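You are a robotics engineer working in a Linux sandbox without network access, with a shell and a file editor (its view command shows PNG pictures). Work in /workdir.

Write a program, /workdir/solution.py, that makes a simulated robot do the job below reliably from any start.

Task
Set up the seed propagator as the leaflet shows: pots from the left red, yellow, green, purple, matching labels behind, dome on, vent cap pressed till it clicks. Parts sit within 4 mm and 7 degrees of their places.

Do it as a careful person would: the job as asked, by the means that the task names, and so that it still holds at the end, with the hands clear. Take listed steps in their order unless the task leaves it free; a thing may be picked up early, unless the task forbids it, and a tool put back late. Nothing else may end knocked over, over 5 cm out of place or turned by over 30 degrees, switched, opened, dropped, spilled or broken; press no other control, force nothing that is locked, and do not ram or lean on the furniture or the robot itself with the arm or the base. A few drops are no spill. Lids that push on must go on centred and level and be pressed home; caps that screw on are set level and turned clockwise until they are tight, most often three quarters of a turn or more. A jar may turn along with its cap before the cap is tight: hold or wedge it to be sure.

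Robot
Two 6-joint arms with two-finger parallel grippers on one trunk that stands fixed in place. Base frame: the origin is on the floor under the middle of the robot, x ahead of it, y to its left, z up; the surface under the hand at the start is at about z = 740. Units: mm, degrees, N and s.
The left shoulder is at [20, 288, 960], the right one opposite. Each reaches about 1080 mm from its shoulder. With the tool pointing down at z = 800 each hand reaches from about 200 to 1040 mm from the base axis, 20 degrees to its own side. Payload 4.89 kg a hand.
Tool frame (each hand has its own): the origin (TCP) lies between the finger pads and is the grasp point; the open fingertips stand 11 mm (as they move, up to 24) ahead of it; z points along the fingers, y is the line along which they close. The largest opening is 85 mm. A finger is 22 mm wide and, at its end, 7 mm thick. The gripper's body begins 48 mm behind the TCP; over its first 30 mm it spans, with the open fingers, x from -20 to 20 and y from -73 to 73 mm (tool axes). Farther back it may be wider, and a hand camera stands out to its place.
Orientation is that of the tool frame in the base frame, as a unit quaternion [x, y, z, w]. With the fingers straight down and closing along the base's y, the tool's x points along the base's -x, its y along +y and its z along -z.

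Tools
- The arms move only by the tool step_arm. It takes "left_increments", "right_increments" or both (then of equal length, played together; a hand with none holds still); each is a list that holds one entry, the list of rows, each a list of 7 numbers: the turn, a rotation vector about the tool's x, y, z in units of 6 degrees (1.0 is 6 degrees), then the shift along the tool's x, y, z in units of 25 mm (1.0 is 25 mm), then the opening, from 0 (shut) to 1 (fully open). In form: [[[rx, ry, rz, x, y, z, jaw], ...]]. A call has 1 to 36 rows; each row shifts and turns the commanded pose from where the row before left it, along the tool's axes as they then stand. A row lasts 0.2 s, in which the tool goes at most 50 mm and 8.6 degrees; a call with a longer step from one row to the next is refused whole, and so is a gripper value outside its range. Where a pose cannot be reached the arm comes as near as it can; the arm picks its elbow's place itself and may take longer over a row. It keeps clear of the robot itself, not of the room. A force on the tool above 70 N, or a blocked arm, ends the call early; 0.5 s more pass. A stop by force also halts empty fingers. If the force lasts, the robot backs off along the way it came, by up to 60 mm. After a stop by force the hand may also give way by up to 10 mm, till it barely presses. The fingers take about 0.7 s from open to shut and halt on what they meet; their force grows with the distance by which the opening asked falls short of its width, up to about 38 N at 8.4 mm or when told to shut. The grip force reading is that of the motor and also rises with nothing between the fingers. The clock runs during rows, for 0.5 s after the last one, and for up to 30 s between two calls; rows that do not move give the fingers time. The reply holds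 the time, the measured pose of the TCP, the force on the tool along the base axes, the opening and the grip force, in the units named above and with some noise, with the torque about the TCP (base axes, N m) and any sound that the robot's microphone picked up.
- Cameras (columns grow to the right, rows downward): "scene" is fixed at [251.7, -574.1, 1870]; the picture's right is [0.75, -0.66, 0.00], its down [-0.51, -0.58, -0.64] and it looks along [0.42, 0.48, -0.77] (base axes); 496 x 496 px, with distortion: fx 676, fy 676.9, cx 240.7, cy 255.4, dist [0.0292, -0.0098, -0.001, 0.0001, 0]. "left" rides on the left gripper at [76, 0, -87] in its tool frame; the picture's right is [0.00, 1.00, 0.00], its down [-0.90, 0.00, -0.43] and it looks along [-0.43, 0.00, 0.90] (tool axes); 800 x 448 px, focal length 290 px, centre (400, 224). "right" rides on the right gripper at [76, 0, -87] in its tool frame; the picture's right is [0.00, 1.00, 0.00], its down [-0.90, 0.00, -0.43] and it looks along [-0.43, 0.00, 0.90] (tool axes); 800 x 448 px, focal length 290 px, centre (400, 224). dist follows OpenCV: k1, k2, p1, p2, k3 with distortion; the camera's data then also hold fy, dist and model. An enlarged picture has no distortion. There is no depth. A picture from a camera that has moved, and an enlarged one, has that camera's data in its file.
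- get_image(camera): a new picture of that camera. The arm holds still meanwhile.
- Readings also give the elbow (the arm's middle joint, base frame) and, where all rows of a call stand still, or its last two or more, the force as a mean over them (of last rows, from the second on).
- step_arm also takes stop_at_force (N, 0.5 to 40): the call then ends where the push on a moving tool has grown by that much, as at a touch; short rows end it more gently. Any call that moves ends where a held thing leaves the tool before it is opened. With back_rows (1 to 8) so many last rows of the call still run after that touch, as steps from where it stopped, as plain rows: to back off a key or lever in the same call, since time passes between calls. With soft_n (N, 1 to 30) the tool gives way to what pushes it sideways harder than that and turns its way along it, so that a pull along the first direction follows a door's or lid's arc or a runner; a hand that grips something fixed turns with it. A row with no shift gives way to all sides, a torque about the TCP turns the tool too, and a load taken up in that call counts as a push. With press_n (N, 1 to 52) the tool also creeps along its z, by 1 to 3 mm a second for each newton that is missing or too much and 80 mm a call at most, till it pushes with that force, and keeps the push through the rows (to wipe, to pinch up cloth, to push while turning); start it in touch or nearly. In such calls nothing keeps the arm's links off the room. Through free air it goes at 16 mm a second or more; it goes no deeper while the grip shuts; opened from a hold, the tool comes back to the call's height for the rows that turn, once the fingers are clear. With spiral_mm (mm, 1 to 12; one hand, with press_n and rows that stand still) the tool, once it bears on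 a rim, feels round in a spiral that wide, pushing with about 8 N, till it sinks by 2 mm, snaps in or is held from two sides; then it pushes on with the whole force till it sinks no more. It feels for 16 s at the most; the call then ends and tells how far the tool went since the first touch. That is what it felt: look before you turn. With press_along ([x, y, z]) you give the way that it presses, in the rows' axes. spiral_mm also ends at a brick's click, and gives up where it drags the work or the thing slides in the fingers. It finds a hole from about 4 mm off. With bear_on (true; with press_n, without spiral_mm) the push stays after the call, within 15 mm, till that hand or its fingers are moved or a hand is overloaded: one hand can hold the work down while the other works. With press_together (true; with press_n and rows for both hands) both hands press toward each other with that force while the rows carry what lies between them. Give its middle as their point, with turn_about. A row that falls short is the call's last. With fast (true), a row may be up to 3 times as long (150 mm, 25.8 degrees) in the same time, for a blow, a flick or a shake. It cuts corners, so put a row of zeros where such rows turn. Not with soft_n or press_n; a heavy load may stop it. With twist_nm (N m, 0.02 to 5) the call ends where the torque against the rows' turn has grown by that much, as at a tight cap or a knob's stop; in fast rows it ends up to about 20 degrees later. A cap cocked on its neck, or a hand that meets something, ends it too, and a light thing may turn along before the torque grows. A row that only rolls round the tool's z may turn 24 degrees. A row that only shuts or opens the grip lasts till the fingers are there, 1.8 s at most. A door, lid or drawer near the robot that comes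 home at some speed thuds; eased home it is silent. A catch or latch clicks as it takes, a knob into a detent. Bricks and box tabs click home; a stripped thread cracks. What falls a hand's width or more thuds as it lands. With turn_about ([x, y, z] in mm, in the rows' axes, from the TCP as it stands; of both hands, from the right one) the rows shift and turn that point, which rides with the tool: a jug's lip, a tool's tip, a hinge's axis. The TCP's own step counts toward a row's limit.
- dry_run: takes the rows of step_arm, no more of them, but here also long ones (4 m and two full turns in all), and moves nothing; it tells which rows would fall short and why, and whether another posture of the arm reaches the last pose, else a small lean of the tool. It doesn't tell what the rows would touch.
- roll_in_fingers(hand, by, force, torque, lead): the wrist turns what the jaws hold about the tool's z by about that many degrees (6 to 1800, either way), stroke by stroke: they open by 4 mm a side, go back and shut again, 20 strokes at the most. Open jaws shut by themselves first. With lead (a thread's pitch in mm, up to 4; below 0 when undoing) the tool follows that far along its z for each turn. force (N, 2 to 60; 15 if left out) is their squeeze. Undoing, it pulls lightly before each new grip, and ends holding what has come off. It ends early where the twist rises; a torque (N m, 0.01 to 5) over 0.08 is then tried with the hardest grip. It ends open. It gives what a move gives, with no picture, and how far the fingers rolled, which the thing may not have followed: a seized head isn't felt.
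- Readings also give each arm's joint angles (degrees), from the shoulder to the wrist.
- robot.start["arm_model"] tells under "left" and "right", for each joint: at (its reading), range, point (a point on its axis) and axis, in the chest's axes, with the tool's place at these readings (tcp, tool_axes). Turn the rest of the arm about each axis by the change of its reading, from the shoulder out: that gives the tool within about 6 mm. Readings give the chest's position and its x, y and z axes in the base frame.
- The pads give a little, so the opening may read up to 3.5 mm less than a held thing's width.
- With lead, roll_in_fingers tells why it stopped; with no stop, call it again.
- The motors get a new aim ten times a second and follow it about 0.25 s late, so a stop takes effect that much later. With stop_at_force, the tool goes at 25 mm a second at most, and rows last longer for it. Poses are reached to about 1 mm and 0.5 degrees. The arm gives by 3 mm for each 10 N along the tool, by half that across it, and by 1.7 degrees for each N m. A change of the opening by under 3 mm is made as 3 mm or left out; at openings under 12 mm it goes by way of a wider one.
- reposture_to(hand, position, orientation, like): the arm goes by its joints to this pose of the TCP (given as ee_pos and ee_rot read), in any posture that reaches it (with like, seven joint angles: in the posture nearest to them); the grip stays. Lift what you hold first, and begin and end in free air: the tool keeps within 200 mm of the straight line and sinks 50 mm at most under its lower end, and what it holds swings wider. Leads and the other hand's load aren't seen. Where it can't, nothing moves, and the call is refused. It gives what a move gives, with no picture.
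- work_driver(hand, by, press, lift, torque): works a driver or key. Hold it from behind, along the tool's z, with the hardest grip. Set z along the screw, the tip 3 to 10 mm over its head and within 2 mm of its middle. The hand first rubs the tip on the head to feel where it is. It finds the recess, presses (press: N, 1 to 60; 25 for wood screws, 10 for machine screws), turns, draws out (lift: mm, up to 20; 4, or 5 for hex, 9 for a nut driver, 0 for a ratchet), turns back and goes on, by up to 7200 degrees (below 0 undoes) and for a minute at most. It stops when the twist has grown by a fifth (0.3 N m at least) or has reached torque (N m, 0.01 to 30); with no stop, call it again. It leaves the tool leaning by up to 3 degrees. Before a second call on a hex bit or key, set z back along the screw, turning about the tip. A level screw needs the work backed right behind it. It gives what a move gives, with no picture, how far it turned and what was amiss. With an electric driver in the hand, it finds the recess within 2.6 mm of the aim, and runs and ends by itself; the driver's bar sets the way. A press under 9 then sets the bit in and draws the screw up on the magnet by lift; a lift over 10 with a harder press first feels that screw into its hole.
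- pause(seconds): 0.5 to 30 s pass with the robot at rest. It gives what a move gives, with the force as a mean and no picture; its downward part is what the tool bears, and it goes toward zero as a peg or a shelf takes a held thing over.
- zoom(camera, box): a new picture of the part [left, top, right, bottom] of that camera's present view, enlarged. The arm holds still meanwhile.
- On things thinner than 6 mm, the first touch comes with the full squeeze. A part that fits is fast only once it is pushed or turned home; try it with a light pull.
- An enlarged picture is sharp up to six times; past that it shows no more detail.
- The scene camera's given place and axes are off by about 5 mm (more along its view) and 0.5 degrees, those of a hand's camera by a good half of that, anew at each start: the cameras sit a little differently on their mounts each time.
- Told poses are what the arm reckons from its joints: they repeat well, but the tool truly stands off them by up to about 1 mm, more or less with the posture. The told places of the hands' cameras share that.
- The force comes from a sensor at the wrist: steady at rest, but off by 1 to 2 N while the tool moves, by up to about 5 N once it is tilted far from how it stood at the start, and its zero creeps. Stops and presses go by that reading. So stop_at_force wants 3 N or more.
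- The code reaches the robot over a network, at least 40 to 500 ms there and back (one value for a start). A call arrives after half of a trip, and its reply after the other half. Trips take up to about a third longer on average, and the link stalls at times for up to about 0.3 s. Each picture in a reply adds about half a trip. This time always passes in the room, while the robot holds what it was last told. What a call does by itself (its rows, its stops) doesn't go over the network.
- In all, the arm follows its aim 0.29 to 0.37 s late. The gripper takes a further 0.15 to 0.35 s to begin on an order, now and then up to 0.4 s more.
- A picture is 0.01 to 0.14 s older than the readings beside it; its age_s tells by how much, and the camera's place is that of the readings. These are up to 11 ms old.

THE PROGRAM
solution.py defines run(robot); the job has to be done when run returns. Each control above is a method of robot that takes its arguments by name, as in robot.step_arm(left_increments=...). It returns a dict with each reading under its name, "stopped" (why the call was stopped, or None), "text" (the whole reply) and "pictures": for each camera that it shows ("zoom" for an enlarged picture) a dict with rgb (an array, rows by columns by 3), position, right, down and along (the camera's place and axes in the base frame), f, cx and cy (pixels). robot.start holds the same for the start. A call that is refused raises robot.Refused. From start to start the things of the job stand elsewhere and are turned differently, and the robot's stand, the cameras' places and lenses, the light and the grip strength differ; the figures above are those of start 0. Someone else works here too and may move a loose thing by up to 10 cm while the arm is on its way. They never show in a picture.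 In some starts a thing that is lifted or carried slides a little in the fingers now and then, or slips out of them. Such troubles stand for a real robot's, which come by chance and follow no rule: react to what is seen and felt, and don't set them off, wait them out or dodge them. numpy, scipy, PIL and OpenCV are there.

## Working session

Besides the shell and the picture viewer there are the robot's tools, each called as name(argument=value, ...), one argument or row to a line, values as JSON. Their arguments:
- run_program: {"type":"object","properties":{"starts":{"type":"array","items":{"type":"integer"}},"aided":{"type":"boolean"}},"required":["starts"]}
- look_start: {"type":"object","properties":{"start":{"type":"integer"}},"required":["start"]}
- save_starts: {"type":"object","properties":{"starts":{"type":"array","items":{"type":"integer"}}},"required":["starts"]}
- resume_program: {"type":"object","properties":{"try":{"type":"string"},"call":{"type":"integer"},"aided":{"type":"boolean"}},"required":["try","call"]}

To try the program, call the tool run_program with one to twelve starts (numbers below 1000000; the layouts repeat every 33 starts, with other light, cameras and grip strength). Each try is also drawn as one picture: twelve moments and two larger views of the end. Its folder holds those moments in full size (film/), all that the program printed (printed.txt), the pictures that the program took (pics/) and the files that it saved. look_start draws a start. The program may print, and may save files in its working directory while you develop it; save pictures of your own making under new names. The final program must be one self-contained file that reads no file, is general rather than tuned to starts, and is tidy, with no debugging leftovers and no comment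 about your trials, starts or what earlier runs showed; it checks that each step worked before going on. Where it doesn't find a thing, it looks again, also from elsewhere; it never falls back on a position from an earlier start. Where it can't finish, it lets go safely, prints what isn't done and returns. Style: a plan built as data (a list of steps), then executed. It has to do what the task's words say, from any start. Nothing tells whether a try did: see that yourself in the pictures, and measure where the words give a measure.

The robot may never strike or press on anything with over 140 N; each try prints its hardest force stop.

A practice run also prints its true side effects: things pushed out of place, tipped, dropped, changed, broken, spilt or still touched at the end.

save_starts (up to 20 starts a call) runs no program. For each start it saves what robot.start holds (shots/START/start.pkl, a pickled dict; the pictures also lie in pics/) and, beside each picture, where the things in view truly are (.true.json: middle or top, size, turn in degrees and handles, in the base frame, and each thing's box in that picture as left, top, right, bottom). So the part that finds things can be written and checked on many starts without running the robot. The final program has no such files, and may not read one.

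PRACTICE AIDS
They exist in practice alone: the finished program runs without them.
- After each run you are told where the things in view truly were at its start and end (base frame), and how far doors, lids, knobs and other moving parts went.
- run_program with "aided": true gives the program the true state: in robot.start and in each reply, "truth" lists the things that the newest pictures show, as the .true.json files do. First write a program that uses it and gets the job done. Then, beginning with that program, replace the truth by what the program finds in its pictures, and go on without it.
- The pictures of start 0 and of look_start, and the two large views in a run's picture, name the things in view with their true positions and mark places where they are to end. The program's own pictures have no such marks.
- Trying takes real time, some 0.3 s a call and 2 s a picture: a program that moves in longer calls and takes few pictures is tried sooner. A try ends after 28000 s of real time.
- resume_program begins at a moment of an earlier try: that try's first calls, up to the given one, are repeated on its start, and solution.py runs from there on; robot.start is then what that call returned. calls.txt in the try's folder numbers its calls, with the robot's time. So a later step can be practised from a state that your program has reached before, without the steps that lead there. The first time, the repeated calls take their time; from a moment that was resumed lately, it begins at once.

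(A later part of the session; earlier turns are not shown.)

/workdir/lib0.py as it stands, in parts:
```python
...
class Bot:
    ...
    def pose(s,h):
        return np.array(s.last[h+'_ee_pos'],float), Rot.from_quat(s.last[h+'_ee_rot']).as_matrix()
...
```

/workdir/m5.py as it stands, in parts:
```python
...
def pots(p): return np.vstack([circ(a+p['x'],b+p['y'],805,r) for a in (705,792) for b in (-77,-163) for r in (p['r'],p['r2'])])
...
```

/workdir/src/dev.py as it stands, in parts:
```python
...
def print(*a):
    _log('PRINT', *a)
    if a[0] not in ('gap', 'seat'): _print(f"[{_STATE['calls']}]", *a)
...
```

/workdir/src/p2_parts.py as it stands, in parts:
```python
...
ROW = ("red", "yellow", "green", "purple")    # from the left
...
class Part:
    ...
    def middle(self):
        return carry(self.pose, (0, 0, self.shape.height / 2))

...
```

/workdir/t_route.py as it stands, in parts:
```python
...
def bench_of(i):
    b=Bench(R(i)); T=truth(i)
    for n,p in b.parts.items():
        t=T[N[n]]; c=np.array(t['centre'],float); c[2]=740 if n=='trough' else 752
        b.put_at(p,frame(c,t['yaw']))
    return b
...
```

```bash
cd /workdir && cat src/p5a_bench.py src/p5c_grasps.py
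```

```text
# ---------------------------------------------------------------- the bench

# Spots of the table that are looked at in turn: the side, x, y and the camera's distance.
TOUR = (("left", 820, 420, 420), ("left", 820, 130, 420), ("right", 790, -140, 400),
        ("right", 920, -140, 300), ("left", 820, 600, 420), ("right", 900, 30, 300),
        ("right", 880, -300, 330), ("left", 620, 380, 420), ("left", 620, 100, 380),
        ("right", 620, -160, 380), ("left", 930, 200, 300), ("right", 720, -400, 380))
# The hand's yaw and lean, and how far it stands to the side.
CALIBRATION_VIEWS = ((0, 0, 90), (0, 0, -90), (70, 0, 0), (140, -15, 0), (0, 25, 0), (-70, 0, 0), (-140, -15, 0),
                     (-100, 0, -90), (-60, 10, 90), (-35, 25, -90), (-70, 25, 0))
# How far back and to the side the camera stands, as shares of its distance.
PAIRED_VIEWS = ((0, 0.25), (0, -0.25))
ROUND_VIEWS = ((0, 0.45), (0.35, 0), (0, -0.45))


def around(point, radius):
    return point + circle(radius, 0, 12)[:, :3]


def extent(part, margin):
    """Points that span a part and a margin round it."""
    corners = carry(part.pose, part.shape.edges[:, :3])
    return np.vstack([corners + sign * margin * axis for axis in np.eye(3) for sign in (-1, 1)])


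class Bench:
    """The two arms, and what is known about the parts."""

    def __init__(self, robot):
        self.arms = {side: Arm(robot, side) for side in ("left", "right")}
        self.refusal = robot.Refused
        self.parts = parts_list()
        self.trough = self.parts["trough"]
        self.fixtures = []   # the labels' holders and the board that they are on
        self.misses = []     # poses of the tool at which a grasp came to nothing

    def known(self):
        return [part for part in self.parts.values() if part.pose is not None]

    def solids(self, *besides):
        return self.fixtures + [solid for part in self.known() if part not in besides and not part.is_astray
                              for solid in part.placed_solids()]

    def assembly(self):
        """The trough with all that sits in it, as one part."""
        members = [(inv(self.trough.pose) @ part.pose, part.shape) for part in self.known() if part.is_seated]
        shape = replace(TROUGH, symmetry=360 if len(members) > 1 else 180,
                        edges=np.vstack([carry_edges(pose, shape.edges) for pose, shape in members]),
                        solids=[replace(solid, centre=carry(pose, solid.centre))
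                                for pose, shape in members for solid in shape.solids])
        return Part("propagator", shape, pose=self.trough.pose)

    def other(self, arm):
        return next(other for other in self.arms.values() if other is not arm)

    def free_arm(self, point):
        """The nearest arm whose hand is empty."""
        return min(self.arms.values(), key=lambda arm: (arm.load is not None, norm(arm.shoulder - point)))

    # ------------------------------------------------------------ getting about

    def room(self, arm, poses, opening=None):
        """How far the hand and its load keep from all other parts at these poses."""
        points = [arm.bulk(pose, arm.opening if opening is None else opening) for pose in poses]
        if arm.load is not None:
            load = np.vstack([solid.surface(8) for solid in arm.load.shape.solids])
            points += [carry(pose @ arm.hold, load) for pose in poses]
        return clearance(np.vstack(points), self.solids(arm.load))

    def travel(self, arm, goal, opening=None):
        """Goes up, across and down to a pose, with the other arm out of the way."""
        self.park(self.other(arm))
        self.cross(arm, goal, opening)

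    def cross(self, arm, goal, opening):
        """Goes to a pose at a height that clears all parts; empty jaws change their opening up there."""
        opening = None if arm.load else opening
        shares = np.linspace(0, 1, int(norm(goal[:2, 3] - arm.pose[:2, 3]) / 15) + 8)
        lowest = min(arm.pose[2, 3], goal[2, 3])
        for level in np.arange(lowest, lowest + 300, 8):
            ends = [raised(pose, max(level - pose[2, 3], 0)) for pose in (arm.pose, goal)]
            if self.room(arm, arm.between(*ends, shares), opening) > (12 if arm.load else 20):
                break
        if ends[0][2, 3] > arm.pose[2, 3]:
            arm.move(ends[0], pace=20)
        if opening is not None:
            arm.jaws = opening
        arm.move(*([ends[1], goal] if ends[1][2, 3] > goal[2, 3] else [goal]), pace=30 if arm.load else 45)

    def park(self, arm):
        rest = pointing((450, 350 * arm.sign, 1000))
        if norm(arm.pose[:3, 3] - rest[:3, 3]) > 30:
            self.cross(arm, rest, FULL_OPENING)

    def vantage(self, arm, target, distance, aside):
        """A pose in reach from which the camera sees a spot, leaning the hand if it has to; or None."""
        poses = (viewpoint(target, nearer * distance, yaw * arm.sign, lean, 26 if arm.load else 10)
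                 @ frame((*np.multiply(aside, nearer * distance), 0))
                 for nearer in (1, 0.85, 0.7) for lean in (0, 8, 16, 24, 32) for yaw in (0, 30, 60, -30, 90))
        return next(filter(arm.reaches, poses), None)

    def look_round(self, arm, target, distance, points, asides=((0, 0),)):
        """Takes pictures of the points round a spot, from those places beside it that are in reach."""
        views = []
        for aside in asides:
            goal = self.vantage(arm, target, distance, aside)
            if goal is not None:
                self.travel(arm, goal, FULL_OPENING)
                views.append(arm.look(points))
        return views

    # ------------------------------------------------------------ finding things

    def put_at(self, part, pose):
        """Notes where a part is; whatever sits in the trough goes along with the trough."""
        if part.shape.symmetry == 180 and slant(pose) < 30:
            facing = -90 if part.pose is None else heading(part.pose)
            pose = pose @ frame(yaw=180 * (abs(wrap(heading(pose) - facing)) > 90))
        if part is self.trough and part.pose is not None:
            pose = levelled(pose, pose[2, 3])
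            shift = pose @ inv(part.pose)
            for member in self.known():
                if member.is_seated:
                    member.pose = shift @ member.pose
        part.pose, part.is_astray = pose, False
        for arm in self.arms.values():
            arm.leeway = max(arm.leeway, arm.sign * (part.middle - arm.shoulder)[1] + 120)

    def surroundings(self, part):
        """The solids that may hide a part or be in its way; the trough takes its contents along."""
        return self.solids(part, *(member for member in self.known() if member.is_seated and part is self.trough))

    def sought(self, part):
        """What a part looks like just now: the trough is known by its contents as well."""
        return self.assembly() if part is self.trough and self.parts["plate"].is_seated else part

    def upright_sightings(self, arm, view, part):
        """Searches a picture for a part that stands on a board, and for one on the table."""
        levels = (TABLE,) if part is self.trough else (TABLE + BOARD, TABLE)[:1 + arm.is_calibrated]
        rise = 1.0 if arm.is_calibrated else 6.0
        return [search(view, self.sought(part), frame((0, 0, level)), self.surroundings(part), rise)
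                for level in levels]

    def accept(self, part, sighting):
        """Takes a sighting for the part, if it is plain and the spot is free."""
        seen = replace(part, pose=sighting.pose)
        is_found = (sighting.is_plain and seen.heights.min() > TABLE - 15
                    and clearance(carry(seen.pose, part.shape.edges[:, :3]), self.surroundings(part)) > -8
                    and all(norm(other.middle - seen.middle) > 15 or other.is_astray or slant(seen.pose) > 10
                            for other in self.known() if other is not part and other.shape is part.shape))
        if is_found:
            self.put_at(part, sighting.pose)
        return is_found

    def spot(self, arm, view, part):
        """Searches a picture for a part that stands upright."""
        sightings = self.upright_sightings(arm, view, part)
        return self.accept(part, sightings[-1] if sightings[-1].rank > 1.4 * sightings[0].rank else sightings[0])

    def locate(self, arm, views, part, target, reach):
        """Searches pictures of a spot for a part, whichever way it lies."""
        others = self.surroundings(part)
        guesses = [replace(self.sought(part), pose=sighting.pose) for view in views[:2]
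                   for sighting in self.upright_sightings(arm, view, part) if sighting.is_sure]
        fits = [track(views, guess, adrift(guess, 1.5), others) for guess in guesses]
        if part is not self.trough:
            fits.append(search_fallen(views, part, target, others, reach))
        part.has_fallen = True
        return any(self.accept(part, fit) for fit in sorted(fits, key=lambda fit: -fit.rank))

    def find(self, parts, arms, enough=None):
        """Looks the table over until the parts, or enough of them, are found."""
        missing = list(parts)
        for side, x, y, distance in TOUR:
            arm = self.arms[side]
            if arm in arms and missing and not (enough and enough(missing)):
                target = np.array([x, y, TABLE + 30])
                for view in self.look_round(arm, target, distance, around(target, 0.45 * distance)):
                    missing = [part for part in missing if not self.spot(arm, view, part)]
        return missing

    def confirm(self, view, part, shift=4.0):
        """Measures a part anew, close to where it was last seen."""
        is_adrift = part.has_fallen or part.holder is not None
        snug = adrift(part, shift / 2, 0.5) if is_adrift else resting(part, shift, min(shift, 2), 2)
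        sighting, is_loose = track_either([view], part, snug, adrift(part, 4, 1.5), self.solids(part))
        if sighting.is_sure:
            part.has_fallen |= is_loose
            self.put_at(part, sighting.pose)
        return sighting

    def confirm_seated(self, view, part):
        """Measures where a part lies within the play of its seat."""
        part.pose = levelled(part.pose, part.place[2, 3])
        sighting = track([view], part, resting(part, 0.7, 0.7, 0.5, 0.1), self.solids(part))
        if sighting.is_sure:
            part.pose = sighting.pose

    def find_again(self, part):
        """Looks for a part that isn't where it was: round its last place first, then all over."""
        part.is_astray = True
        last = part.middle[:2]
        near = (260, 400) if part.shape.radius < 50 else (340, 420)
        tour = sorted(((np.array([x, y]), 380) for _, x, y, _ in TOUR), key=lambda spot: norm(spot[0] - last))
        for place, distance in [(last, distance) for distance in near] + tour:
            target = np.r_[place, TABLE + 35]
            arm = self.free_arm(target)
            views = self.look_round(arm, target, distance, around(target, 0.55 * distance), ROUND_VIEWS)
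            if views and self.locate(arm, views, part, target, 0.5 * distance):
                return
        raise Trouble(f"the {part.name} is nowhere to be seen")

    def measure_trough(self, arm):
        """Measures the empty trough from both ends."""
        for _ in range(3):
            rim = carry(self.trough.pose, (0, 0, TROUGH.height))
            views = self.look_round(arm, rim, 280, extent(self.trough, 20), PAIRED_VIEWS)
            sighting = track(views, self.trough, resting(self.trough, 3, 0.7, 1), self.solids(self.trough))
            if sighting.is_sure and sighting.support > 0.7:
                return self.put_at(self.trough, sighting.pose)
            self.find_again(self.trough)

    def follow_trough(self, views):
        """Checks that the trough is still there, and measures it anew by all that sits in it."""
        whole = self.assembly()
        sighting = track(views, whole, resting(whole, 2, 1, 0.5, 0.1), self.surroundings(self.trough))
        if not self.parts["plate"].is_seated:
            return sighting.is_sure
        if sighting.support > 0.42:
            self.put_at(self.trough, sighting.pose)
        return sighting.support > 0.42

    def follow_load(self, arm, view):
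        """Measures how the load sits in the fingers, where it may have slid down or swung."""
        part = replace(arm.load, pose=arm.pose @ arm.usual_hold)
        plumb = np.degrees(np.arctan2(-arm.pose[2, 0], -arm.pose[2, 2]))
        pivot = arm.pose @ frame((0, 0, fingertip(arm.opening) - 8), pitch=plumb)
        spin = part.shape.grip.spin
        still, slid = (Freedom(pivot, np.array(spread))
                       for spread in ((0.7, 0.5, 0.7, 0.5, 1, min(spin, 1)), (1, 0.5, 4, 1, 7, spin)))
        sighting, has_slid = track_either([view], part, still, slid, self.solids(arm.load))
        if sighting.is_sure:
            arm.load.pose, arm.hold = sighting.pose, inv(arm.pose) @ sighting.pose
            if has_slid:
                arm.usual_hold = arm.hold
        return sighting.is_sure



# ---------------------------------------------------------------- choosing grasps

MEETING = (620, 0, 1000)    # where one hand passes a part to the other
LEANS = (0, 5, 10, 15, 20, 25, 30, 35, 40, -10, -20)


def cheapest(options):
    """Of pairs of a cost and an option, the one with the least cost."""
    return min(options, key=lambda option: option[0], default=(np.inf, None))


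def grip_pose(grip, yaw, lean):
    """The tool's pose in a part's frame, with the pads as far down the part as they may go."""
    sine = np.sin(np.radians(lean))
    aside = np.clip(0.5 * (grip.high - grip.low) * sine, -8, 8)
    crossing = (0, 0, grip.low + (11 - abs(aside)) * abs(sine))
    return pointing(crossing, yaw, lean) @ frame((-aside, 0, -fingertip(grip.width)))


def meeting_pose(given, taken):
    """A pose of the part at which two hands with these grasps come from their own sides; or None."""
    lean = slant(given.tool, taken.tool) / 2
    for yaw in (35, 50):
        ways = [pointing(MEETING, yaw - 90 * grasp.arm.sign, lean) for grasp in (given, taken)]
        pose = frame(MEETING)
        pose[:3, :3] = Rotation.align_vectors(
            [ways[0][:3, 2], ways[1][:3, 2], ways[0][:3, 0]],
            [given.tool[:3, 2], taken.tool[:3, 2], given.tool[:3, 0]], (1, 1, 1e-3))[0].as_matrix()
        if all(grasp.arm.reaches(pose @ grasp.tool @ frame((0, 0, -back), turn))
               for grasp in (given, taken) for back, turn in ((0, 15), (70, -15))):
            return pose
    return None


class Planner:
    """Weighs the ways to get a part from where it lies onto its seat."""

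    def __init__(self, bench, part):
        self.bench, self.part, self.shape = bench, part, part.shape
        self.floor = min(part.heights.min(), TABLE + BOARD + 3)
        self.solids = bench.solids(bench.parts[part.name]) + [(np.eye(4), box(2000, 2000, 0, self.floor - 3))]
        self.level = max(member.heights.max() for member in bench.known() if member.is_seated) + 20
        self.yaws = (-90, 90) if self.shape.symmetry else range(-180, 180, 10)
        self._seatings = {}

    def strain(self, arm, tool, opening, lift):
        """How awkward a pose is: close to other things, steep, with the wrist turned far, or tried before."""
        if slant(tool, DOWN) > 52 or not (arm.reaches(tool) and arm.reaches(raised(tool, lift))):
            return np.inf
        room = clearance(arm.bulk(tool, opening), self.solids)
        misses = sum(norm(tool[:3, 3] - miss[:3, 3]) < 14 and norm(turn_between(tool, miss)) < 25
                     for miss in self.bench.misses)
        return (4 * max(5 - room, 0) + 100 * (room < 0.5) + 40 * misses
                + slant(tool, DOWN) / 4 + abs(arm.posture(tool)[1]) / 30)

    def picking(self, grasp):
        lift = max(self.level - self.part.heights.min(), 75)
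        return self.strain(grasp.arm, self.part.pose @ grasp.tool, grasp.opening, lift)

    def seatings(self, arm, grip, lean):
        """The cost of setting the part down, for each direction in which the hand may face."""
        if (arm, grip.low, lean) not in self._seatings:
            place = self.part.place
            self._seatings[arm, grip.low, lean] = {
                yaw: 20 * (lean < 0) + self.strain(arm, place @ grip_pose(grip, yaw, lean),
                                                   grip.width + PUT_PLAY, self.level - place[2, 3])
                for yaw in self.yaws}
        return self._seatings[arm, grip.low, lean]

    def safe_seatings(self, arm, grip, lean):
        """Those costs, and a little more where the hand couldn't make up for a swing of the part."""
        costs, *swung = (self.seatings(arm, grip, lean + swing) for swing in (0, -10, 10))
        return {yaw: cost + sum(10 * (other[yaw] > 100) for other in swung) for yaw, cost in costs.items()}

    def final_turn(self, arm):
        """How best to turn the part on its seat, as it now sits in the fingers; None if no way will do."""
        grasp, place = arm.grasp, self.part.place
        cost, turn = cheapest(
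            (self.strain(arm, place @ frame(yaw=grasp.turn + extra) @ inv(arm.hold), grasp.width + PUT_PLAY,
                         self.shape.entry + 6) + 60 * (extra != 0), grasp.turn + extra)
            for extra in range(0, 360, self.shape.symmetry or 20))
        return turn if cost < 135 else None

    def direct(self):
        """The best grasp from which the part goes straight onto its seat, with its cost."""
        grip, best = self.shape.grip, (np.inf, None)
        reversal = np.inf if self.shape is PLATE else 15 * (self.shape is LABEL)
        for lean, arm in product(LEANS, self.bench.arms.values()):
            if abs(lean) / 4 > best[0]:
                break
            for yaw in self.yaws:
                grasp = Grasp(arm, grip_pose(grip, yaw, lean), grip.width, 0.0)
                picking = self.picking(grasp)
                for final, seating in self.safe_seatings(arm, grip, lean).items() if picking < best[0] else ():
                    cost = picking + seating + (0 if final == yaw else reversal)
                    if cost < best[0]:
                        best = cost, replace(grasp, turn=final - yaw)
        return best

    def pinch_pose(self, grip, jaws, lean, aside):
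        """The tool's pose for a pinch, as deep as the floor allows, and the share of the grip that it covers."""
        down, tip = -(self.part.pose @ jaws)[2, :3], fingertip(grip.width)
        tool = jaws @ frame(pitch=np.degrees(np.arctan2(down[0], down[2])) + lean) @ frame((aside, 0, 8 - tip))
        hand = hand_surface(grip.width + 4)
        tool = tool @ frame((0, 0, min(carry(self.part.pose @ tool, hand)[:, 2].min() - self.floor, 0)))
        patch = carry(inv(tool), np.linspace((0, 0, grip.low), (0, 0, grip.high), 9))
        is_free = clearance(carry(self.part.pose @ tool, hand), self.part.placed_solids()) > 0.7
        return tool, is_free * np.mean((np.abs(patch[:, 0]) < 11) & (patch[:, 2] < tip + 0.3))

    def pinches(self):
        """The grasps that only pick the part up, with their costs."""
        spins = (90,) if self.shape.symmetry else range(0, 180, 20)
        asides = (0, 4, -4, 8, -8, 11, -11) if self.shape.is_flat else (0, 5, -5)
        for grip, spin, aside in product(self.shape.pinches, spins, asides):
            jaws = frame((0, 0, (grip.low + grip.high) / 2), spin)
            if abs((self.part.pose @ jaws)[2, 1]) > 0.7:
                continue
            poses = [self.pinch_pose(grip, jaws, lean, aside) for lean in (0, 6, -6, 12, -12, 20, -20, 30, -30)]
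            for arm, flip in product(self.bench.arms.values(), (0, 180)):
                grasps = [(Grasp(arm, tool @ frame(yaw=flip), grip.width), cover) for tool, cover in poses if cover > 0.5]
                yield cheapest((self.picking(grasp) + 20 * (1 - cover), grasp) for grasp, cover in grasps)

    def meeting(self, given, margin):
        """The other hand's grasp on a part that is held like this, and the part's pose for it; or None."""
        arm = self.bench.other(given.arm)
        hand = [(given.tool, solid) for play in (0, PUT_PLAY) for solid in hand_solids(given.width + play)]
        for shorter in (0, 8)[:1 + self.shape.is_flat]:
            grip = replace(self.shape.grip, low=self.shape.grip.low + shorter)
            cost, lean, final = min((cost, lean, yaw) for lean in LEANS
                                    for yaw, cost in self.seatings(arm, grip, lean).items())
            grasps = [Grasp(arm, grip_pose(grip, yaw, lean), grip.width, final - yaw) for yaw in self.yaws]
            rooms = [clearance(carry(grasp.tool, hand_surface(grip.width + PICK_PLAY)), hand) for grasp in grasps]
            for index in np.argsort(rooms)[::-1]:
                pose = meeting_pose(given, grasps[index]) if rooms[index] > margin and cost < 100 else None
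                if pose is not None:
                    return grasps[index], pose
        return None

    def best(self):
        """The best grasp: a direct one if it can be had, else one for passing the part on or laying it aside."""
        best = self.direct()
        if best[0] > 45 and self.part.has_fallen:
            for cost, grasp in sorted(self.pinches(), key=lambda option: option[0])[:80]:
                if cost + 25 > min(best[0], 125):
                    break
                best = cheapest((best, (cost + (25 if self.meeting(grasp, 4) else 55), grasp)))
        return best

    def poke(self, arms):
        """An arm, and its pose with the shut fingertips on the middle of the part's top."""
        top = np.r_[self.part.middle[:2], self.part.heights.max()]
        poses = [pointing(top, yaw, lean) @ frame((0, 0, -fingertip(0)))
                 for lean in range(0, 41, 4) for yaw in range(-90, 91, 30)]
        cost, best = cheapest((self.strain(arm, raised(pose, 6), 0, 30), (arm, pose)) for arm in arms for pose in poses)
        if cost > 100:
            raise Trouble(f"no fingertips get at the top of the {self.part.name}")
        return best
```

```bash
cd /workdir && cat src/p6_steps.py src/p7_plan.py
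```

```text
# ---------------------------------------------------------------- the steps


def calibrate(bench, side):
    """Learns how a hand's camera sits, by looking at the plate or the pots from all round."""
    arm = bench.arms[side]
    wanted = [part for part in bench.parts.values() if part.shape in (PLATE, POT)]
    plate = bench.parts["plate"]
    missing = bench.find(wanted, [arm], lambda missing: plate not in missing or len(missing) < 3)
    marks = [plate] if plate not in missing else [part for part in wanted if part not in missing]
    if not marks:
        raise Trouble(f"the {side} camera shows neither the plate nor a pot")
    centre = np.mean([part.middle for part in marks], axis=0)
    views = []
    for yaw, lean, aside in CALIBRATION_VIEWS:
        pose = viewpoint(centre, 255, yaw * arm.sign, lean) @ frame((0, aside * arm.sign, 0))
        if arm.reaches(pose) and len(views) < 7:
            bench.travel(arm, pose, FULL_OPENING)
            views.append(arm.look(np.vstack([extent(part, 15) for part in marks])))
    for shift in (6.0, 1.0):
        seen = []
        for view, part in ((view, part) for view in views for part in marks):
            view.camera, others = view.told @ arm.mount, bench.solids(part)
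            sighting = track([view], part, resting(part, shift, shift, shift / 5, shift / 8), others)
            if sighting.is_sure:
                seen.append((view, part, in_view(view, part, sighting.pose, others)[0], sighting.pose))
        if len({view for view, *_ in seen}) < 3:
            raise Trouble(f"too few views bear out the {side} camera's place")
        mount, poses, misfit = fit_mount(seen, marks)
        arm.mount = mount
        for part, pose in poses.items():
            part.pose = pose
    if misfit > 1.0:
        arm.mount = np.eye(4)
        raise Trouble(f"the views of the {side} camera disagree")
    arm.is_calibrated = True


def survey(bench):
    """Finds every part that isn't known yet, the large ones first."""
    unknown = [part for part in bench.parts.values() if part.pose is None]
    missing = bench.find(sorted(unknown, key=lambda part: -part.shape.radius), bench.arms.values())
    if missing:
        raise Trouble("not found: " + ", ".join(part.name for part in missing))
    labels = [part for part in bench.known() if part.shape is LABEL]
    level = frame((0, 0, TABLE), np.median([heading(label.pose) for label in labels]))
    outline = np.vstack([carry(inv(level) @ part.pose, part.shape.edges[:, :3])
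                         for part in bench.known() if part.shape in (POT, LABEL, CAP)])
    low, high = outline.min(axis=0)[:2], outline.max(axis=0)[:2]
    board = box(*(high - low) / 2 + BOARD_MARGIN, 0, BOARD - 3, *(low + high) / 2)
    bench.fixtures = [(level, board)] + [(label.pose, LABEL.stand) for label in labels]


def offset(part, pose):
    """How far the part's middle is from where it would be at that pose, and by what angle."""
    shift = norm(part.middle - carry(pose, (0, 0, part.shape.height / 2)))
    turn = wrap(heading(inv(pose) @ part.pose), part.shape.symmetry) if part.shape.symmetry else 0
    return shift, np.hypot(turn, slant(part.pose, pose))


def is_home(part):
    shift, angle = offset(part, part.place)
    return shift < 3.2 and angle < 5.5


def hover(part, tool, opening, height):
    """A pose of the tool at the part, drawn back until the fingertips are that high above the part."""
    way = np.array([0, 0, 1]) - tool[2, 1] * tool[:3, 1]
    tips = carry(tool, hand_surface(round(opening)))[:, 2].min()
    top = carry(part.pose, (0, 0, part.shape.height))[2] if part.shape.radius > 50 else part.heights.max()
    return frame(way / way[2] * (top + height - tips)) @ tool


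def close_in(bench, part, grasp):
    """Brings the open fingers round the part, and shuts them; a pinch feels for the floor."""
    arm, goal, expected = grasp.arm, part.pose @ grasp.tool, part.pose
    extra = 3 * (grasp.turn is None)
    bench.misses.append(goal)
    has_touched = arm.feel(goal @ frame((0, 0, extra)), pace=1.5 if extra else 3)
    if norm(arm.pose[:3, 3] - goal[:3, 3]) > 3 + extra:
        raise Trouble(f"the fingers met something on their way to the {part.name}")
    if has_touched:
        arm.move(raised(arm.pose, 1))
    sighting = bench.confirm(arm.look(extent(part, 10)), part, 1.5)
    if sighting.share > 0.2 and not (sighting.is_sure and offset(part, expected)[0] < 4):
        raise Trouble(f"the {part.name} isn't between the fingers")
    arm.take(part, grasp)
    bench.misses.clear()


def drag_clear(bench, part):
    """Slides a low part, under the shut fingertips, to where there is more room round it."""
    arm, pose = Planner(bench, part).poke(bench.arms.values())
    body = carry(part.pose, part.shape.all_edges[:, :3])
    solids = [(place, solid) for place, solid in bench.solids(part)
              if carry(place, solid.centre + solid.half)[2] > part.heights.min() + 1]

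    def room(shift):
        if clearance(body + shift / 2, solids) < 0 or clearance(arm.bulk(frame(shift) @ raised(pose, 6), 0), solids) < 2:
            return -1
        return clearance(body + shift, solids) - 0.05 * shift[0]

    shift = max((shift for length in (15, 30, 45) for shift in circle(length, 0, 16)[:, :3]), key=room)
    bench.travel(arm, raised(pose, 15), 0.0)
    part.is_astray = True
    arm.feel(raised(pose, -25), force=4, pace=1.5)
    arm.press(4, shift)
    arm.move(raised(arm.pose, 40), pace=10)
    bench.misses.clear()


def choose_grasp(bench, part):
    for _ in range(3):
        cost, grasp = Planner(bench, part).best()
        is_awkward = np.ptp(part.heights) < 30 and (cost > 100 or len(bench.misses) > 1)
        if part.shape.radius > 50 or not (is_awkward or cost > 200):
            break
        drag_clear(bench, part)
        bench.find_again(part)
    if cost > 200:
        raise Trouble(f"neither hand can take the {part.name} to its place")
    return grasp


def pick(bench, part):
    """Takes the part and lifts it off."""
    for count in range(5):
        grasp = choose_grasp(bench, part)
        arm, expected = grasp.arm, part.pose
        bench.travel(arm, hover(part, part.pose @ grasp.tool, grasp.opening, 22), grasp.opening)
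        sighting = bench.confirm(arm.look(extent(part, 25)), part)
        if max(offset(part, expected)) < 5 if sighting.is_sure else count and sighting.share < 0.2:
            break
        if not sighting.is_sure:
            bench.find_again(part)
    else:
        raise Trouble(f"the {part.name} doesn't stay put")
    arm.move(hover(part, part.pose @ grasp.tool, grasp.opening, 8))
    close_in(bench, part, grasp)
    for hand in bench.arms.values():
        hand.heard_click = False
    arm.move(raised(arm.pose, 18), pace=8)


def look_at_load(bench, arm):
    if not bench.follow_load(arm, arm.look(extent(arm.load, 10))):
        raise Trouble(f"the {arm.load.name} doesn't show in the fingers")


def hand_over(bench, part):
    """Passes a part that was picked up askew to the other hand, which takes it the right way."""
    giver = part.holder
    look_at_load(bench, giver)
    meeting = Planner(bench, part).meeting(replace(giver.grasp, tool=inv(giver.hold)), 1)
    if meeting is None:
        lay_aside(bench, giver)
        raise Trouble(f"the {part.name} had to be laid aside for a new grasp")
    grasp, pose = meeting
    taker = grasp.arm
    bench.travel(giver, pose @ inv(giver.hold))
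    look_at_load(bench, giver)
    taker.jaws = grasp.opening
    taker.move(*(part.pose @ grasp.tool @ frame((0, 0, -back)) for back in (110, 45)))
    if not bench.confirm(taker.look(extent(part, 20)), part).is_sure:
        raise Trouble(f"the other hand doesn't see the {part.name}")
    taker.move(part.pose @ grasp.tool @ frame((0, 0, -30)), pace=10)
    close_in(bench, part, grasp)
    giver.release()
    giver.move(giver.pose @ frame((0, 0, -100)), pace=12)


def lay_aside(bench, arm):
    """Sets the load down on a free spot of the table, turned so that it is easy to take again."""
    part = arm.load
    lying = replace(part, pose=arm.lie, holder=None, has_fallen=True)
    centred = frame((*-lying.middle[:2], TABLE - lying.heights.min())) @ arm.lie
    options = []
    for yaw in (0, 45, -45, 90, -90):
        poses = (frame((x, arm.sign * y, 0), yaw) @ centred for x in (600, 540) for y in (120, 240, 0))
        pose = next((pose for pose in poses if arm.reaches(raised(pose, 30) @ inv(arm.hold))
                     and bench.room(arm, [pose @ inv(arm.hold)]) > 25), None)
        if pose is not None:
            options.append((Planner(bench, replace(lying, pose=pose)).best()[0], pose))
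    if options:
        bench.travel(arm, raised(cheapest(options)[1], 30) @ inv(arm.hold))
    arm.feel(raised(arm.pose, TABLE - 5 - part.heights.min()))
    arm.release()
    part.is_astray = True
    arm.move(raised(arm.pose, 60), pace=10)


def look_at_seat(bench, arm, part):
    """A picture of a part and what is round its seat, by which the seat is measured anew; or None."""
    view = arm.look(np.vstack([extent(part, 10), around(part.place[:3, 3], 75)]))
    if not bench.follow_trough([view]):
        return None
    if part.parent is not bench.trough:
        bench.confirm_seated(view, part.parent)
    return view


def over_seat(arm, height):
    """The tool's pose at which its load is that high above its seat."""
    return raised(arm.load.place @ frame(yaw=arm.grasp.turn), height) @ inv(arm.hold)


def gap(part):
    return part.pose[2, 3] - part.place[2, 3]


def line_up(bench, part):
    """Carries the held part to its seat, and lines it up just above that by sight."""
    arm, height = part.holder, part.shape.entry + 6
    clear = max(Planner(bench, part).level - part.place[2, 3], height + 15)
    bench.travel(arm, over_seat(arm, clear))
    for count in range(8):
        look_at_load(bench, arm)
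        if look_at_seat(bench, arm, part) is None:
            bench.find_again(bench.trough)
            raise Trouble("the trough wasn't where it had been")
        turn, arm.grasp.turn = arm.grasp.turn, Planner(bench, part).final_turn(arm)
        if arm.grasp.turn is None:
            break
        edges = carry(arm.hold, part.shape.edges[:, :3])
        error = norm((carry(arm.pose, edges) - carry(over_seat(arm, height), edges))[:, :2], axis=1).max()
        if arm.grasp.turn != turn:
            bench.travel(arm, over_seat(arm, clear))
        elif gap(part) < height + 6 and error < 1.0 + 0.15 * count:
            return
        else:
            arm.move(*[over_seat(arm, gap(part))] * bool(error > 4), over_seat(arm, height), pace=10)
    arm.grasp.turn = None
    raise Trouble(f"the {part.name} can't be lined up from this grasp")


def set_down(bench, part):
    """Lowers the held part into its seat by touch, and lets go."""
    arm, entry = part.holder, part.shape.entry
    arm.feel(over_seat(arm, entry + 1), over_seat(arm, -4))
    if gap(part) > 2.5:
        print("gap", "first", part.name, round(gap(part), 1))
        arm.feel(over_seat(arm, -4), force=13, pace=1)
    height = gap(part)
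    print("gap", part.name, round(height, 1))
    if height > 4:
        bench.misses.append(over_seat(arm, 0))
        if part.shape.is_flat and abs(entry - height) < 6:
            arm.correct_hold(entry - height)
        raise Trouble(f"the {part.name} stuck {height:.0f} mm above its seat")
    bench.misses.clear()
    arm.release()
    arm.move(hover(part, arm.pose, arm.opening, 25), pace=10)


def check_seated(bench, views, part):
    """Makes sure that a part sits in its place."""
    part.is_seated = False
    tip = np.degrees(1 / part.shape.radius)
    home = replace(part, pose=levelled(part.pose, part.place[2, 3]))
    snug, loose = resting(home, 1, 0.7, tip, tip / 4), resting(home, 2.5, 3, 2 * tip, 2 * tip)
    sighting, is_loose = track_either(views, home, snug, loose, bench.solids(part))
    if not sighting.is_sure:
        part.is_astray = True
        raise Trouble(f"the {part.name} doesn't show in its place")
    part.pose = sighting.pose
    shift, angle = offset(part, part.place)
    print("seat", part.name, (inv(part.parent.pose) @ part.pose)[:3, 3].round(1), round(angle, 1), is_loose)
    if not is_home(part):
        part.has_fallen = True
        raise Trouble(f"the {part.name} sits {shift:.0f} mm and {angle:.0f} degrees off its place")
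    part.pose, part.is_seated, part.has_fallen = levelled(part.pose, part.place[2, 3]), True, False


def review(bench, *parts):
    """Looks at parts that should be seated from two sides, and checks each."""
    target = np.mean([part.middle for part in parts], axis=0)
    points = np.vstack([extent(part, 40) for part in parts])
    for _ in range(2):
        views = bench.look_round(bench.free_arm(target), target, 230, points, PAIRED_VIEWS)
        if bench.follow_trough(views):
            break
        bench.find_again(bench.trough)
    for part in parts:
        check_seated(bench, views, part)


def inspect(bench, arm, part):
    """Checks a part from where the hand is, if its seat shows from there."""
    view = look_at_seat(bench, arm, part)
    if view is None:
        review(bench, part)
    else:
        check_seated(bench, [view], part)


def seat(bench, name):
    """Gets a part from wherever it is onto its seat."""
    part = bench.parts[name]
    if part.is_astray:
        bench.find_again(part)
    if part.holder is None and is_home(part):
        return review(bench, part)
    if part.parent is bench.trough:
        bench.measure_trough(part.holder or choose_grasp(bench, part).arm)
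    if part.holder is None:
        pick(bench, part)
    if part.holder.grasp.turn is None:
        hand_over(bench, part)
    arm = part.holder
    line_up(bench, part)
    set_down(bench, part)
    inspect(bench, arm, part)


def look_over(bench):
    """Checks all pots and labels once more, and sets in anew any that has been disturbed."""
    parts = [part for part in bench.parts.values() if part.shape in (POT, LABEL)]
    for part in parts:
        if not part.is_seated:
            seat(bench, part.name)
    review(bench, *parts)


def press_home(bench, name):
    """Presses on the middle of a part with shut fingers until it clicks."""
    part = bench.parts[name]

    def has_clicked():
        return any(arm.heard_click for arm in bench.arms.values())

    if has_clicked():
        part.is_astray = False
    elif not part.is_seated:
        seat(bench, name)
    arm, pose = Planner(bench, part).poke(bench.arms.values())
    bench.travel(arm, raised(pose, 30), 0.0)
    inspect(bench, arm, part)
    pose = Planner(bench, part).poke([arm])[1]
    bench.travel(arm, raised(pose, 8), 0.0)
    arm.feel(raised(pose, -3), force=4, pace=1)
    for force in (20, 32, 45):
        arm.press(force)
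        if has_clicked():
            break
    arm.move(raised(arm.pose, 45), pace=10)
    if not has_clicked():
        part.is_seated = False
        raise Trouble(f"the {part.name} didn't click")
    inspect(bench, arm, part)


def back_off(bench):
    """Frees the hands from whatever they touch, and keeps what they hold."""
    for arm in sorted(bench.arms.values(), key=lambda arm: arm.load is not None):
        if arm.load is None and arm.jaws < arm.opening - 2:
            arm.set_jaws(arm.opening + PUT_PLAY)
        if bench.room(arm, [arm.pose]) < 15 or arm.pose[2, 3] < TABLE + 60:
            arm.move(raised(arm.pose, 20) if arm.load else arm.pose @ frame((0, 0, -45)), pace=8)


def clear_hands(bench):
    for arm in bench.arms.values():
        if arm.load is not None:
            lay_aside(bench, arm)
    for arm in bench.arms.values():
        bench.park(arm)


# ---------------------------------------------------------------- the plan

@dataclass(eq=False)
class Step:
    title: str
    action: object
    arguments: tuple = ()
    group: str = None    # the steps of a group may be done in any order


PLAN = [
    Step("calibrate the left camera", calibrate, ("left",)),
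    Step("calibrate the right camera", calibrate, ("right",)),
    Step("find all parts", survey),
    Step("set the plate into the trough", seat, ("plate",)),
    *(Step(f"set the {colour} pot in", seat, (f"{colour} pot",), "pots") for colour in ROW),
    *(Step(f"stick the {colour} label in", seat, (f"{colour} label",), "labels") for colour in ROW),
    Step("look the pots and labels over", look_over),
    Step("put the dome on", seat, ("dome",)),
    Step("set the vent cap on", seat, ("cap",)),
    Step("press the vent cap home", press_home, ("cap",)),
    Step("take the hands away", clear_hands),
]
ATTEMPTS = 10


def attempt(bench, step, after_trouble):
    """Does a step once; tells whether it worked."""
    try:
        if after_trouble:
            back_off(bench)
        step.action(bench, *step.arguments)
        return True
    except (Trouble, bench.refusal) as trouble:
        print(f"Trying to {step.title}: {trouble}.")
        return False


def run(robot):
    bench = Bench(robot)
    pending, failures, went_well = list(PLAN), Counter(), True
    while pending and failures[pending[0]] < ATTEMPTS:
        step = pending[0]
        went_well = attempt(bench, step, not went_well)
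        if went_well:
            pending.remove(step)
            continue
        failures[step] += 1
        if step.group and failures[step] == 3 and not any(arm.load for arm in bench.arms.values()):
            pending.remove(step)
            pending.insert(sum(other.group == step.group for other in pending), step)
    if pending:
        any(attempt(bench, PLAN[-1], True) for _ in range(3))
        print("Not done:", "; ".join(step.title for step in pending))
```

```bash
cd /workdir && cat src/dev.py src/exp.py t_route.py harness.py lg.sh ed.py
```

```text
# ======== development wrapper (not part of the final program)
import json as _json, pickle as _pickle, time as _time, os as _os, traceback as _tb
_LOG = []; _FITS = []
_STATE = dict(truth={}, n=0, calls=0)
_NAMES = {"trough": "stoneware trough", "plate": "pot plate", "dome": "clear dome", "cap": "vent cap", "propagator": "stoneware trough",
          "red label": "tomato label", "yellow label": "pepper label", "green label": "basil label", "purple label": "eggplant label",
          **{f"{c} pot": f"{c} seedling pot" for c in ROW}}
def _log(*a):
    _LOG.append(f"[{_STATE['calls']}] " + " ".join(str(x) for x in a))
_TRUE = {}
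def _note_truth(ts):
    for t in ts:
        if 'centre' not in t: continue
        o = _TRUE.get(t['name']); _TRUE[t['name']] = t
        held = [_NAMES[a.load.name] for a in _STATE['arms'] if a.load is not None]
        if t['name'] in held: _TRUE.pop(t['name'])
        elif o and norm(np.subtract(o['centre'], t['centre'])) > 4:
            _log('MOVED', t['name'], o['centre'], t['centre'], 'yaw', o.get('yaw'), t.get('yaw'), 'tilt', t.get('tilt'))
_STATE['arms'] = []
_ai = Arm.__init__
def _ainit(s, *a):
    _ai(s, *a); _STATE['arms'].append(s)
Arm.__init__ = _ainit
class _Spy:
    def __init__(s, robot):
        s._r = robot; s.start = robot.start; s.Refused = robot.Refused; s.rec = [("start", None, robot.start)]
    def __getattr__(s, name):
        def call(**kw):
            _STATE['calls'] += 1
            r = getattr(s._r, name)(**kw)
            if 'truth' in r:
                _STATE['truth'] = {t['name']: t for t in r['truth']}
                _note_truth(r['truth'])
            q = {k: v for k, v in r.items() if k not in ('pictures',)}
            q['pictures'] = {c: {**p, 'rgb': cv2.imencode('.png', p['rgb'])[1]} for c, p in r.get('pictures', {}).items()}
            s.rec.append((name, kw, q))
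            if name == 'step_arm':
                h = 'left' if 'left_increments' in kw else 'right'
                o = {k: v for k, v in kw.items() if 'incr' not in k}
                extra = [l for l in r['text'].split('\n') if not l.startswith(('left_', 'right_', 'clock', 'chest', 'stopped', 'left joints', 'right joints'))]
                _log('  step', h, len(kw[h + '_increments'][0]), o or '', r[h + '_ee_pos'], 'F', r[h + '_wrist_force'], 'w', r[h + '_width'], 't', r['clock'], (r['stopped'] or '').replace('the force on the tool changed by as much as was asked; the commanded pose now lies on the row', 'TOUCH').split('TOUCH')[0] + ('TOUCH' if 'as was asked' in (r['stopped'] or '') else ''), extra or '')
            return r
        return call
def _err(part, pose):
    t = _STATE['truth'].get(_NAMES.get(part.name))
    if not t or 'centre' not in t: return ''
    e = carry(pose, (0, 0, part.shape.height / 2)) - t['centre']
    dy = wrap(heading(pose) - t['yaw'], part.shape.symmetry) if part.shape.symmetry else 0
    return f"ERR {e.round(1)} {dy:.1f} tilt {slant(pose):.1f}/{t.get('tilt')}"
_depth = [0]
def _wrapfit(f, kind):
    def g(views, part, arg, others, *more):
        _depth[0] += 1
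        try: s = f(views, part, arg, others, *more)
        finally: _depth[0] -= 1
        views = views if isinstance(views, list) else [views]
        if _depth[0] == 0 and views:
            view = views[-1]
            _log(kind, part.name + ('[cal]' if kind == 'track' and view._call != _STATE['calls'] or _STATE.get('cal') == _STATE['calls'] else ''), 'OK' if s.is_sure else 'no', f"h{s.share:.2f} s{s.support:.2f} c{s.colour:.2f} m{s.merit:.2f}", s.pose[:3, 3].round(1), f"{heading(s.pose):.1f} t{slant(s.pose):.1f}", _err(part, s.pose))
            _FITS.append(dict(call=view._call, calls=[v._call for v in views], allblinds=[[(p, tuple(vars(o).values())) for p, o in v.blinds] for v in views], kind=kind, name=part.name, held=part.holder is not None, pose=part.pose, arg=(arg.pivot, arg.spread) if kind == 'track' else arg, more=more,
                              others=[(p, tuple(vars(o).values())) for p, o in others], blinds=[(p, tuple(vars(o).values())) for p, o in view.blinds],
                              mount=inv(view.told) @ view.camera, got=s.pose, sure=s.is_sure, truth=_STATE['truth'].get(_NAMES.get(part.name)),
                              edges=part.shape.edges if part.name == 'propagator' else None, solids=[tuple(vars(o).values()) for o in part.shape.solids]))
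            for view in views if s.share and (kind != 'search' or s.is_sure) else []:
                if not hasattr(view, '_im'):
                    view._im = np.ascontiguousarray(view._rgb[:, :, ::-1])
                e, _ = in_view(view, part, s.pose, others)
                for u in view.project(carry(s.pose, e[:, :3])):
                    cv2.circle(view._im, tuple((u * 16).astype(int).tolist()), 14, (255, 0, 255) if s.is_sure else (0, 0, 255), -1, cv2.LINE_AA, 4)
                cv2.imwrite(f"ov{view._call:03d}.jpg", view._im)
        return s
    return g
search_fallen = _wrapfit(search_fallen, 'search_fallen'); track = _wrapfit(track, 'track'); search = _wrapfit(search, 'search')
_vi = View.__init__
def _vinit(s, picture, mount, blinds):
    _vi(s, picture, mount, blinds); s._rgb = np.array(picture['rgb']); s._call = _STATE['calls']
    cv2.imwrite(f"ov{s._call:03d}.jpg", s._rgb[:, :, ::-1])
View.__init__ = _vinit
_fm = fit_mount
def fit_mount(sights, parts):
    m, p, e = _fm(sights, parts); _STATE['cal'] = _STATE['calls']
    _log('mount', m[:3, 3].round(2), turn_between(np.eye(4), m).round(2), 'misfit', round(e, 2), len(sights), [(q.name, _err(q, v)) for q, v in p.items()])
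    return m, p, e
_pr = Planner.best
def _choose(s):
    t0 = _time.process_time(); c, r = _pr(s)
    if r is None:
        _log('route', s.part.name, 'NONE'); return c, r
    t = s.part.pose @ r.tool
    _log('route', s.part.name, round(c), r.tool[:3, 3].round(0), r.arm.side, 'w', r.width, 'slant', round(180 - slant(t)), 'rel', round(180 - slant(r.tool)), 'yaw', round(heading(t @ DOWN)), 'turn', r.turn, f"{_time.process_time() - t0:.0f}s")
    return c, r
Planner.best = _choose
_print = print
def print(*a):
    _log('PRINT', *a)
    if a[0] not in ('gap', 'seat'): _print(f"[{_STATE['calls']}]", *a)
_run = run
def run(robot):
    spy = _Spy(robot); t0 = _time.process_time()
    try:
        _run(spy)
    except Exception:
        _print(_tb.format_exc()[-900:])
    finally:
        _print('calls', _STATE['calls'], 'cpu', round(_time.process_time() - t0))
        open('log.txt', 'w').write('\n'.join(_LOG) + '\n')
        _pickle.dump((spy.rec, _FITS), open('rec.pkl', 'wb'))


# ======== experiment: drop things on the way and let the program recover
_VICTIMS = None
_cross = Bench.cross
def _cross2(bench, arm, goal, opening):
    global _VICTIMS, _RNG
    part = arm.load
    if part is not None and _VICTIMS is None:
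        _RNG = np.random.default_rng(int(bench.trough.pose[0, 3] * 1000) % 100000)
        _VICTIMS = {str(_RNG.choice(ROW)) + " pot", "cap"} | {str(c) + " label" for c in _RNG.choice(ROW, 2, replace=False)} | {str(_RNG.choice(["plate", "dome", ""]))}
        _print("victims", _VICTIMS)
    if part is not None and part.name in _VICTIMS:
        _VICTIMS.discard(part.name); rng = _RNG
        small = part.shape.radius < 50
        lift = rng.uniform(20, 60) if small else rng.uniform(25, 60)
        arm.move(raised(arm.pose, lift))
        toward = (bench.trough.middle - part.middle) * (1, 1, 0); toward /= norm(toward)
        d = rng.uniform(0, 50) if lift > 45 else 0
        tilt = rng.uniform(0, 15) if 'label' in part.name or not small else rng.uniform(20, 45)
        for sign in rng.permutation([-1, 1]):
            g = frame(toward * d) @ arm.pose @ frame(pitch=tilt * sign)
            if arm.reaches(g) and bench.room(arm, [g]) > 3:
                arm.move(g, pace=20); break
        arm.load = None; part.holder, part.is_astray = None, True
        j = arm.jaws; arm.set_jaws(min(arm.grasp.width + 25, 85))
        arm.move(raised(arm.pose, 30)); arm.set_jaws(j)
        raise Trouble(f"EXP dropped the {part.name}")
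    return _cross(bench, arm, goal, opening)
Bench.cross = _cross2
from harness import *
import json
N={"trough": "stoneware trough", "plate": "pot plate", "dome": "clear dome", "cap": "vent cap",
   "red label": "tomato label", "yellow label": "pepper label", "green label": "basil label", "purple label": "eggplant label",**{f"{c} pot": f"{c} seedling pot" for c in ROW}}
def truth(i):
    T={}
    for f in glob.glob(f'/workdir/shots/{i%33}/pics/*.true.json'):
        for t in json.load(open(f))['things']: T[t['name']]=t
    return T
class R:
    Refused=KeyError
    def __init__(s,i): s.start=pickle.load(open(f'/workdir/shots/{i}/start.pkl','rb'))
def bench_of(i):
    b=Bench(R(i)); T=truth(i)
    for n,p in b.parts.items():
        t=T[N[n]]; c=np.array(t['centre'],float); c[2]=740 if n=='trough' else 752
        b.put_at(p,frame(c,t['yaw']))
    return b
if __name__=='__main__':
  for i in map(int,sys.argv[1:]):
    try: b=bench_of(i)
    except KeyError as e: print(i,'no truth',e); continue
    out=[]; t0=time.time()
    b.stands=[(p.pose,p.shape.stand) for p in b.known() if p.shape.stand is not None]
    for step in PLAN:
        if step.action is not seat: continue
        p=b.parts[step.arguments[0]]
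        try:
            r=choose_grasp(b,p); t=p.pose@r.tool; t2=p.place@frame(yaw=r.turn)@r.tool; s=b.solids(p)
            rooms=[clearance(r.arm.bulk(q,p.shape.grip.width+k),s) for q,k in ((t,PICK_PLAY),(t2,PUT_PLAY))]
            out.append(f"{r.arm.side[0].upper()}{180-slant(t):.0f}"+('!' if p.shape is LABEL and r.turn else '')+(f"({min(rooms):.0f})" if min(rooms)<4 else ''))
        except Trouble: out.append('FAIL')
        p.pose=p.place; p.is_seated=True
    print(i,b.trough.pose[:2,3],' '.join(out),f"{time.time()-t0:.0f}s",flush=True)
import sys,glob,time,pickle,numpy as np,cv2
exec(''.join(open(f).read() for f in sorted(glob.glob('/workdir/src/p[1-7]*_*.py'))))
np.set_printoptions(precision=2,suppress=True,linewidth=200)
def fits(run):
    rec,F=pickle.load(open(f'/workdir/runs/{run}/rec.pkl','rb')); P=parts_list(); cache={}
    def one(call,blinds,mount):
        if call not in cache:
            if len(cache)>6: cache.clear()
            d=dict(rec[call][2]['pictures']['zoom']); d['rgb']=cv2.imdecode(d['rgb'],1)
            cache[call]=View(d,mount,[(p,Solid(*o)) for p,o in blinds]); cache[call].rgb=d['rgb']
        cache[call].camera=cache[call].told@mount
        return cache[call]
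    for f in F:
        def views(f=f): return [one(c,b,f['mount']) for c,b in zip(f.get('calls',[f['call']]),f.get('allblinds') or [f['blinds']])]
        part=Part('propagator',replace(TROUGH,edges=f['edges'],solids=[Solid(*o) for o in f.get('solids',[])])) if f['name']=='propagator' else P[f['name']]
        yield f,views,replace(part,pose=f['pose'],holder=f.get('held') or None),[(p,Solid(*o)) for p,o in f['others']]
def overlay(v,part,pose,others,col=(255,0,255),im=None):
    im=np.ascontiguousarray(v.rgb[:,:,::-1]) if im is None else im
    for u in v.project(carry(pose,in_view(v,part,pose,others)[0][:,:3])): cv2.circle(im,tuple((u*16).astype(int).tolist()),14,col,-1,cv2.LINE_AA,4)
    return im
def brief(s): return f"h{s.share:.2f} s{s.support:.2f} c{s.colour:.2f} m{s.merit:.2f} {s.pose[:3,3].round(1)} {heading(s.pose):.0f} t{slant(s.pose):.0f}"
#!/bin/bash
# lg.sh run from to [nosteps]
awk -v a=$2 -v b=$3 '{n=substr($1,2,length($1)-2)+0; if(n>=a&&n<=b)print}' /workdir/runs/$1/log.txt | { if [ -n "$4" ]; then grep -v "  step"; else cat; fi; } | uniq | grep -v "track.*\[cal\]" | sed 's/  */ /g' | cut -c1-190
def sub(f, *pairs):
    p='/workdir/src/'+f; s=open(p).read()
    for a,b in zip(pairs[::2],pairs[1::2]):
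        assert s.count(a)==1,(f,s.count(a),a)
        s=s.replace(a,b)
    open(p,'w').write(s)
def between(f,a,b,new):
    p='/workdir/src/'+f; s=open(p).read()
    i=s.index(a); j=s.index(b,i) if b else len(s)
    open(p,'w').write(s[:i]+new+s[j:])
```

```bash
cd /workdir && cat > t_cal2.py <<'EOF'
from t_route import *
import itertools
L=[]
for i in range(33):
    try: b=bench_of(i)
    except Exception as e: continue
    p=b.parts['plate']; pots=np.mean([b.parts[c+' pot'].middle for c in ROW],axis=0)
    L.append((i,b,p.middle,pots))
    print(i,'trough',b.trough.pose[:2,3],'plate',p.middle[:2],'pots',pots[:2].round(), 'dome',b.parts['dome'].middle[:2], 'sh', b.arms['left'].shoulder)
EOF
python3 t_cal2.py
```

```text
0 trough [886.  82.] plate [817. 326.] pots [ 746. -172.] dome [817. 454.] sh [ 60.  420.  959.8]
1 trough [802.  90.] plate [817. 326.] pots [ 746. -170.] dome [817. 454.] sh [ 60. 420. 960.]
2 trough [802. 240.] plate [817. 476.] pots [748. -20.] dome [797. 669.] sh [ 59.7 420.1 960.1]
3 trough [802. 140.] plate [817. 376.] pots [ 742. -117.] dome [826. 498.] sh [ 60.  420.2 960. ]
4 trough [802. 140.] plate [817. 376.] pots [ 745. -123.] dome [817. 504.] sh [ 60.  420.1 960. ]
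5 trough [802. 240.] plate [817. 476.] pots [748. -20.] dome [817. 604.] sh [ 60.  420.  960.1]
6 trough [802. 140.] plate [817. 376.] pots [ 748. -120.] dome [817. 504.] sh [ 60.1 420.  960.1]
7 trough [852.  40.] plate [867. 276.] pots [ 796. -222.] dome [867. 404.] sh [ 60.1 420.1 959.9]
8 trough [802. 140.] plate [805. 388.] pots [ 740. -119.] dome [822. 544.] sh [ 59.9 420.  960. ]
9 trough [802. 140.] plate [817. 376.] pots [ 748. -120.] dome [836. 531.] sh [ 60.  419.9 959.9]
10 trough [852.  40.] plate [867. 276.] pots [ 796. -221.] dome [867. 404.] sh [ 60.  420.1 960.1]
11 trough [802. 140.] plate [817. 376.] pots [ 745. -112.] dome [817. 504.] sh [ 60.  419.9 960. ]
12 trough [802. 140.] plate [817. 376.] pots [ 746. -116.] dome [817. 504.] sh [ 59.9 420.  960. ]
13 trough [802.  40.] plate [815. 272.] pots [ 755. -224.] dome [812. 400.] sh [ 60. 420. 960.]
14 trough [802. 140.] plate [736. 362.] pots [ 748. -120.] dome [817. 504.] sh [ 59.8 419.9 959.8]
15 trough [802. 240.] plate [817. 476.] pots [745. -24.] dome [817. 604.] sh [ 60.  420.  959.8]
16 trough [802. 190.] plate [817. 426.] pots [740. -65.] dome [835. 621.] sh [ 60.  420.4 959.8]
17 trough [802. 140.] plate [817. 376.] pots [ 739. -124.] dome [816. 575.] sh [ 59.9 420.1 960.2]
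18 trough [802. 140.] plate [814. 367.] pots [ 742. -118.] dome [815. 495.] sh [ 60. 420. 960.]
19 trough [802. 140.] plate [817. 376.] pots [ 748. -120.] dome [827. 565.] sh [ 60.  420.1 959.9]
20 trough [802. 190.] plate [817. 426.] pots [743. -65.] dome [810. 584.] sh [ 60.2 420.1 959.9]
21 trough [802. 190.] plate [817. 426.] pots [744. -65.] dome [816. 578.] sh [ 60.1 420.  960. ]
22 trough [883.  86.] plate [817. 326.] pots [ 748. -166.] dome [817. 454.] sh [ 60.1 420.  960. ]
23 trough [802.  90.] plate [759. 316.] pots [ 742. -172.] dome [811. 513.] sh [ 60.1 420.1 960. ]
24 trough [802. 140.] plate [816. 372.] pots [ 748. -124.] dome [830. 497.] sh [ 60.  420.  959.9]
25 trough [852.  90.] plate [867. 326.] pots [ 802. -174.] dome [867. 454.] sh [ 59.8 419.9 959.9]
26 trough [802. 140.] plate [817. 376.] pots [ 744. -118.] dome [831. 568.] sh [ 60.1 420.1 959.9]
27 trough [802. 140.] plate [803. 378.] pots [ 747. -124.] dome [822. 567.] sh [ 60. 420. 960.]
28 trough [802. 190.] plate [817. 426.] pots [746. -67.] dome [834. 625.] sh [ 60.1 420.1 960.1]
29 trough [802. 140.] plate [817. 376.] pots [ 743. -117.] dome [817. 504.] sh [ 60.1 420.  960. ]
30 trough [852.  90.] plate [862. 336.] pots [ 801. -165.] dome [864. 464.] sh [ 59.9 420.1 960.1]
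31 trough [802. 140.] plate [817. 376.] pots [ 748. -120.] dome [817. 504.] sh [ 60.1 420.  959.9]
32 trough [802. 140.] plate [817. 376.] pots [ 748. -120.] dome [817. 504.] sh [ 60. 420. 960.]
```

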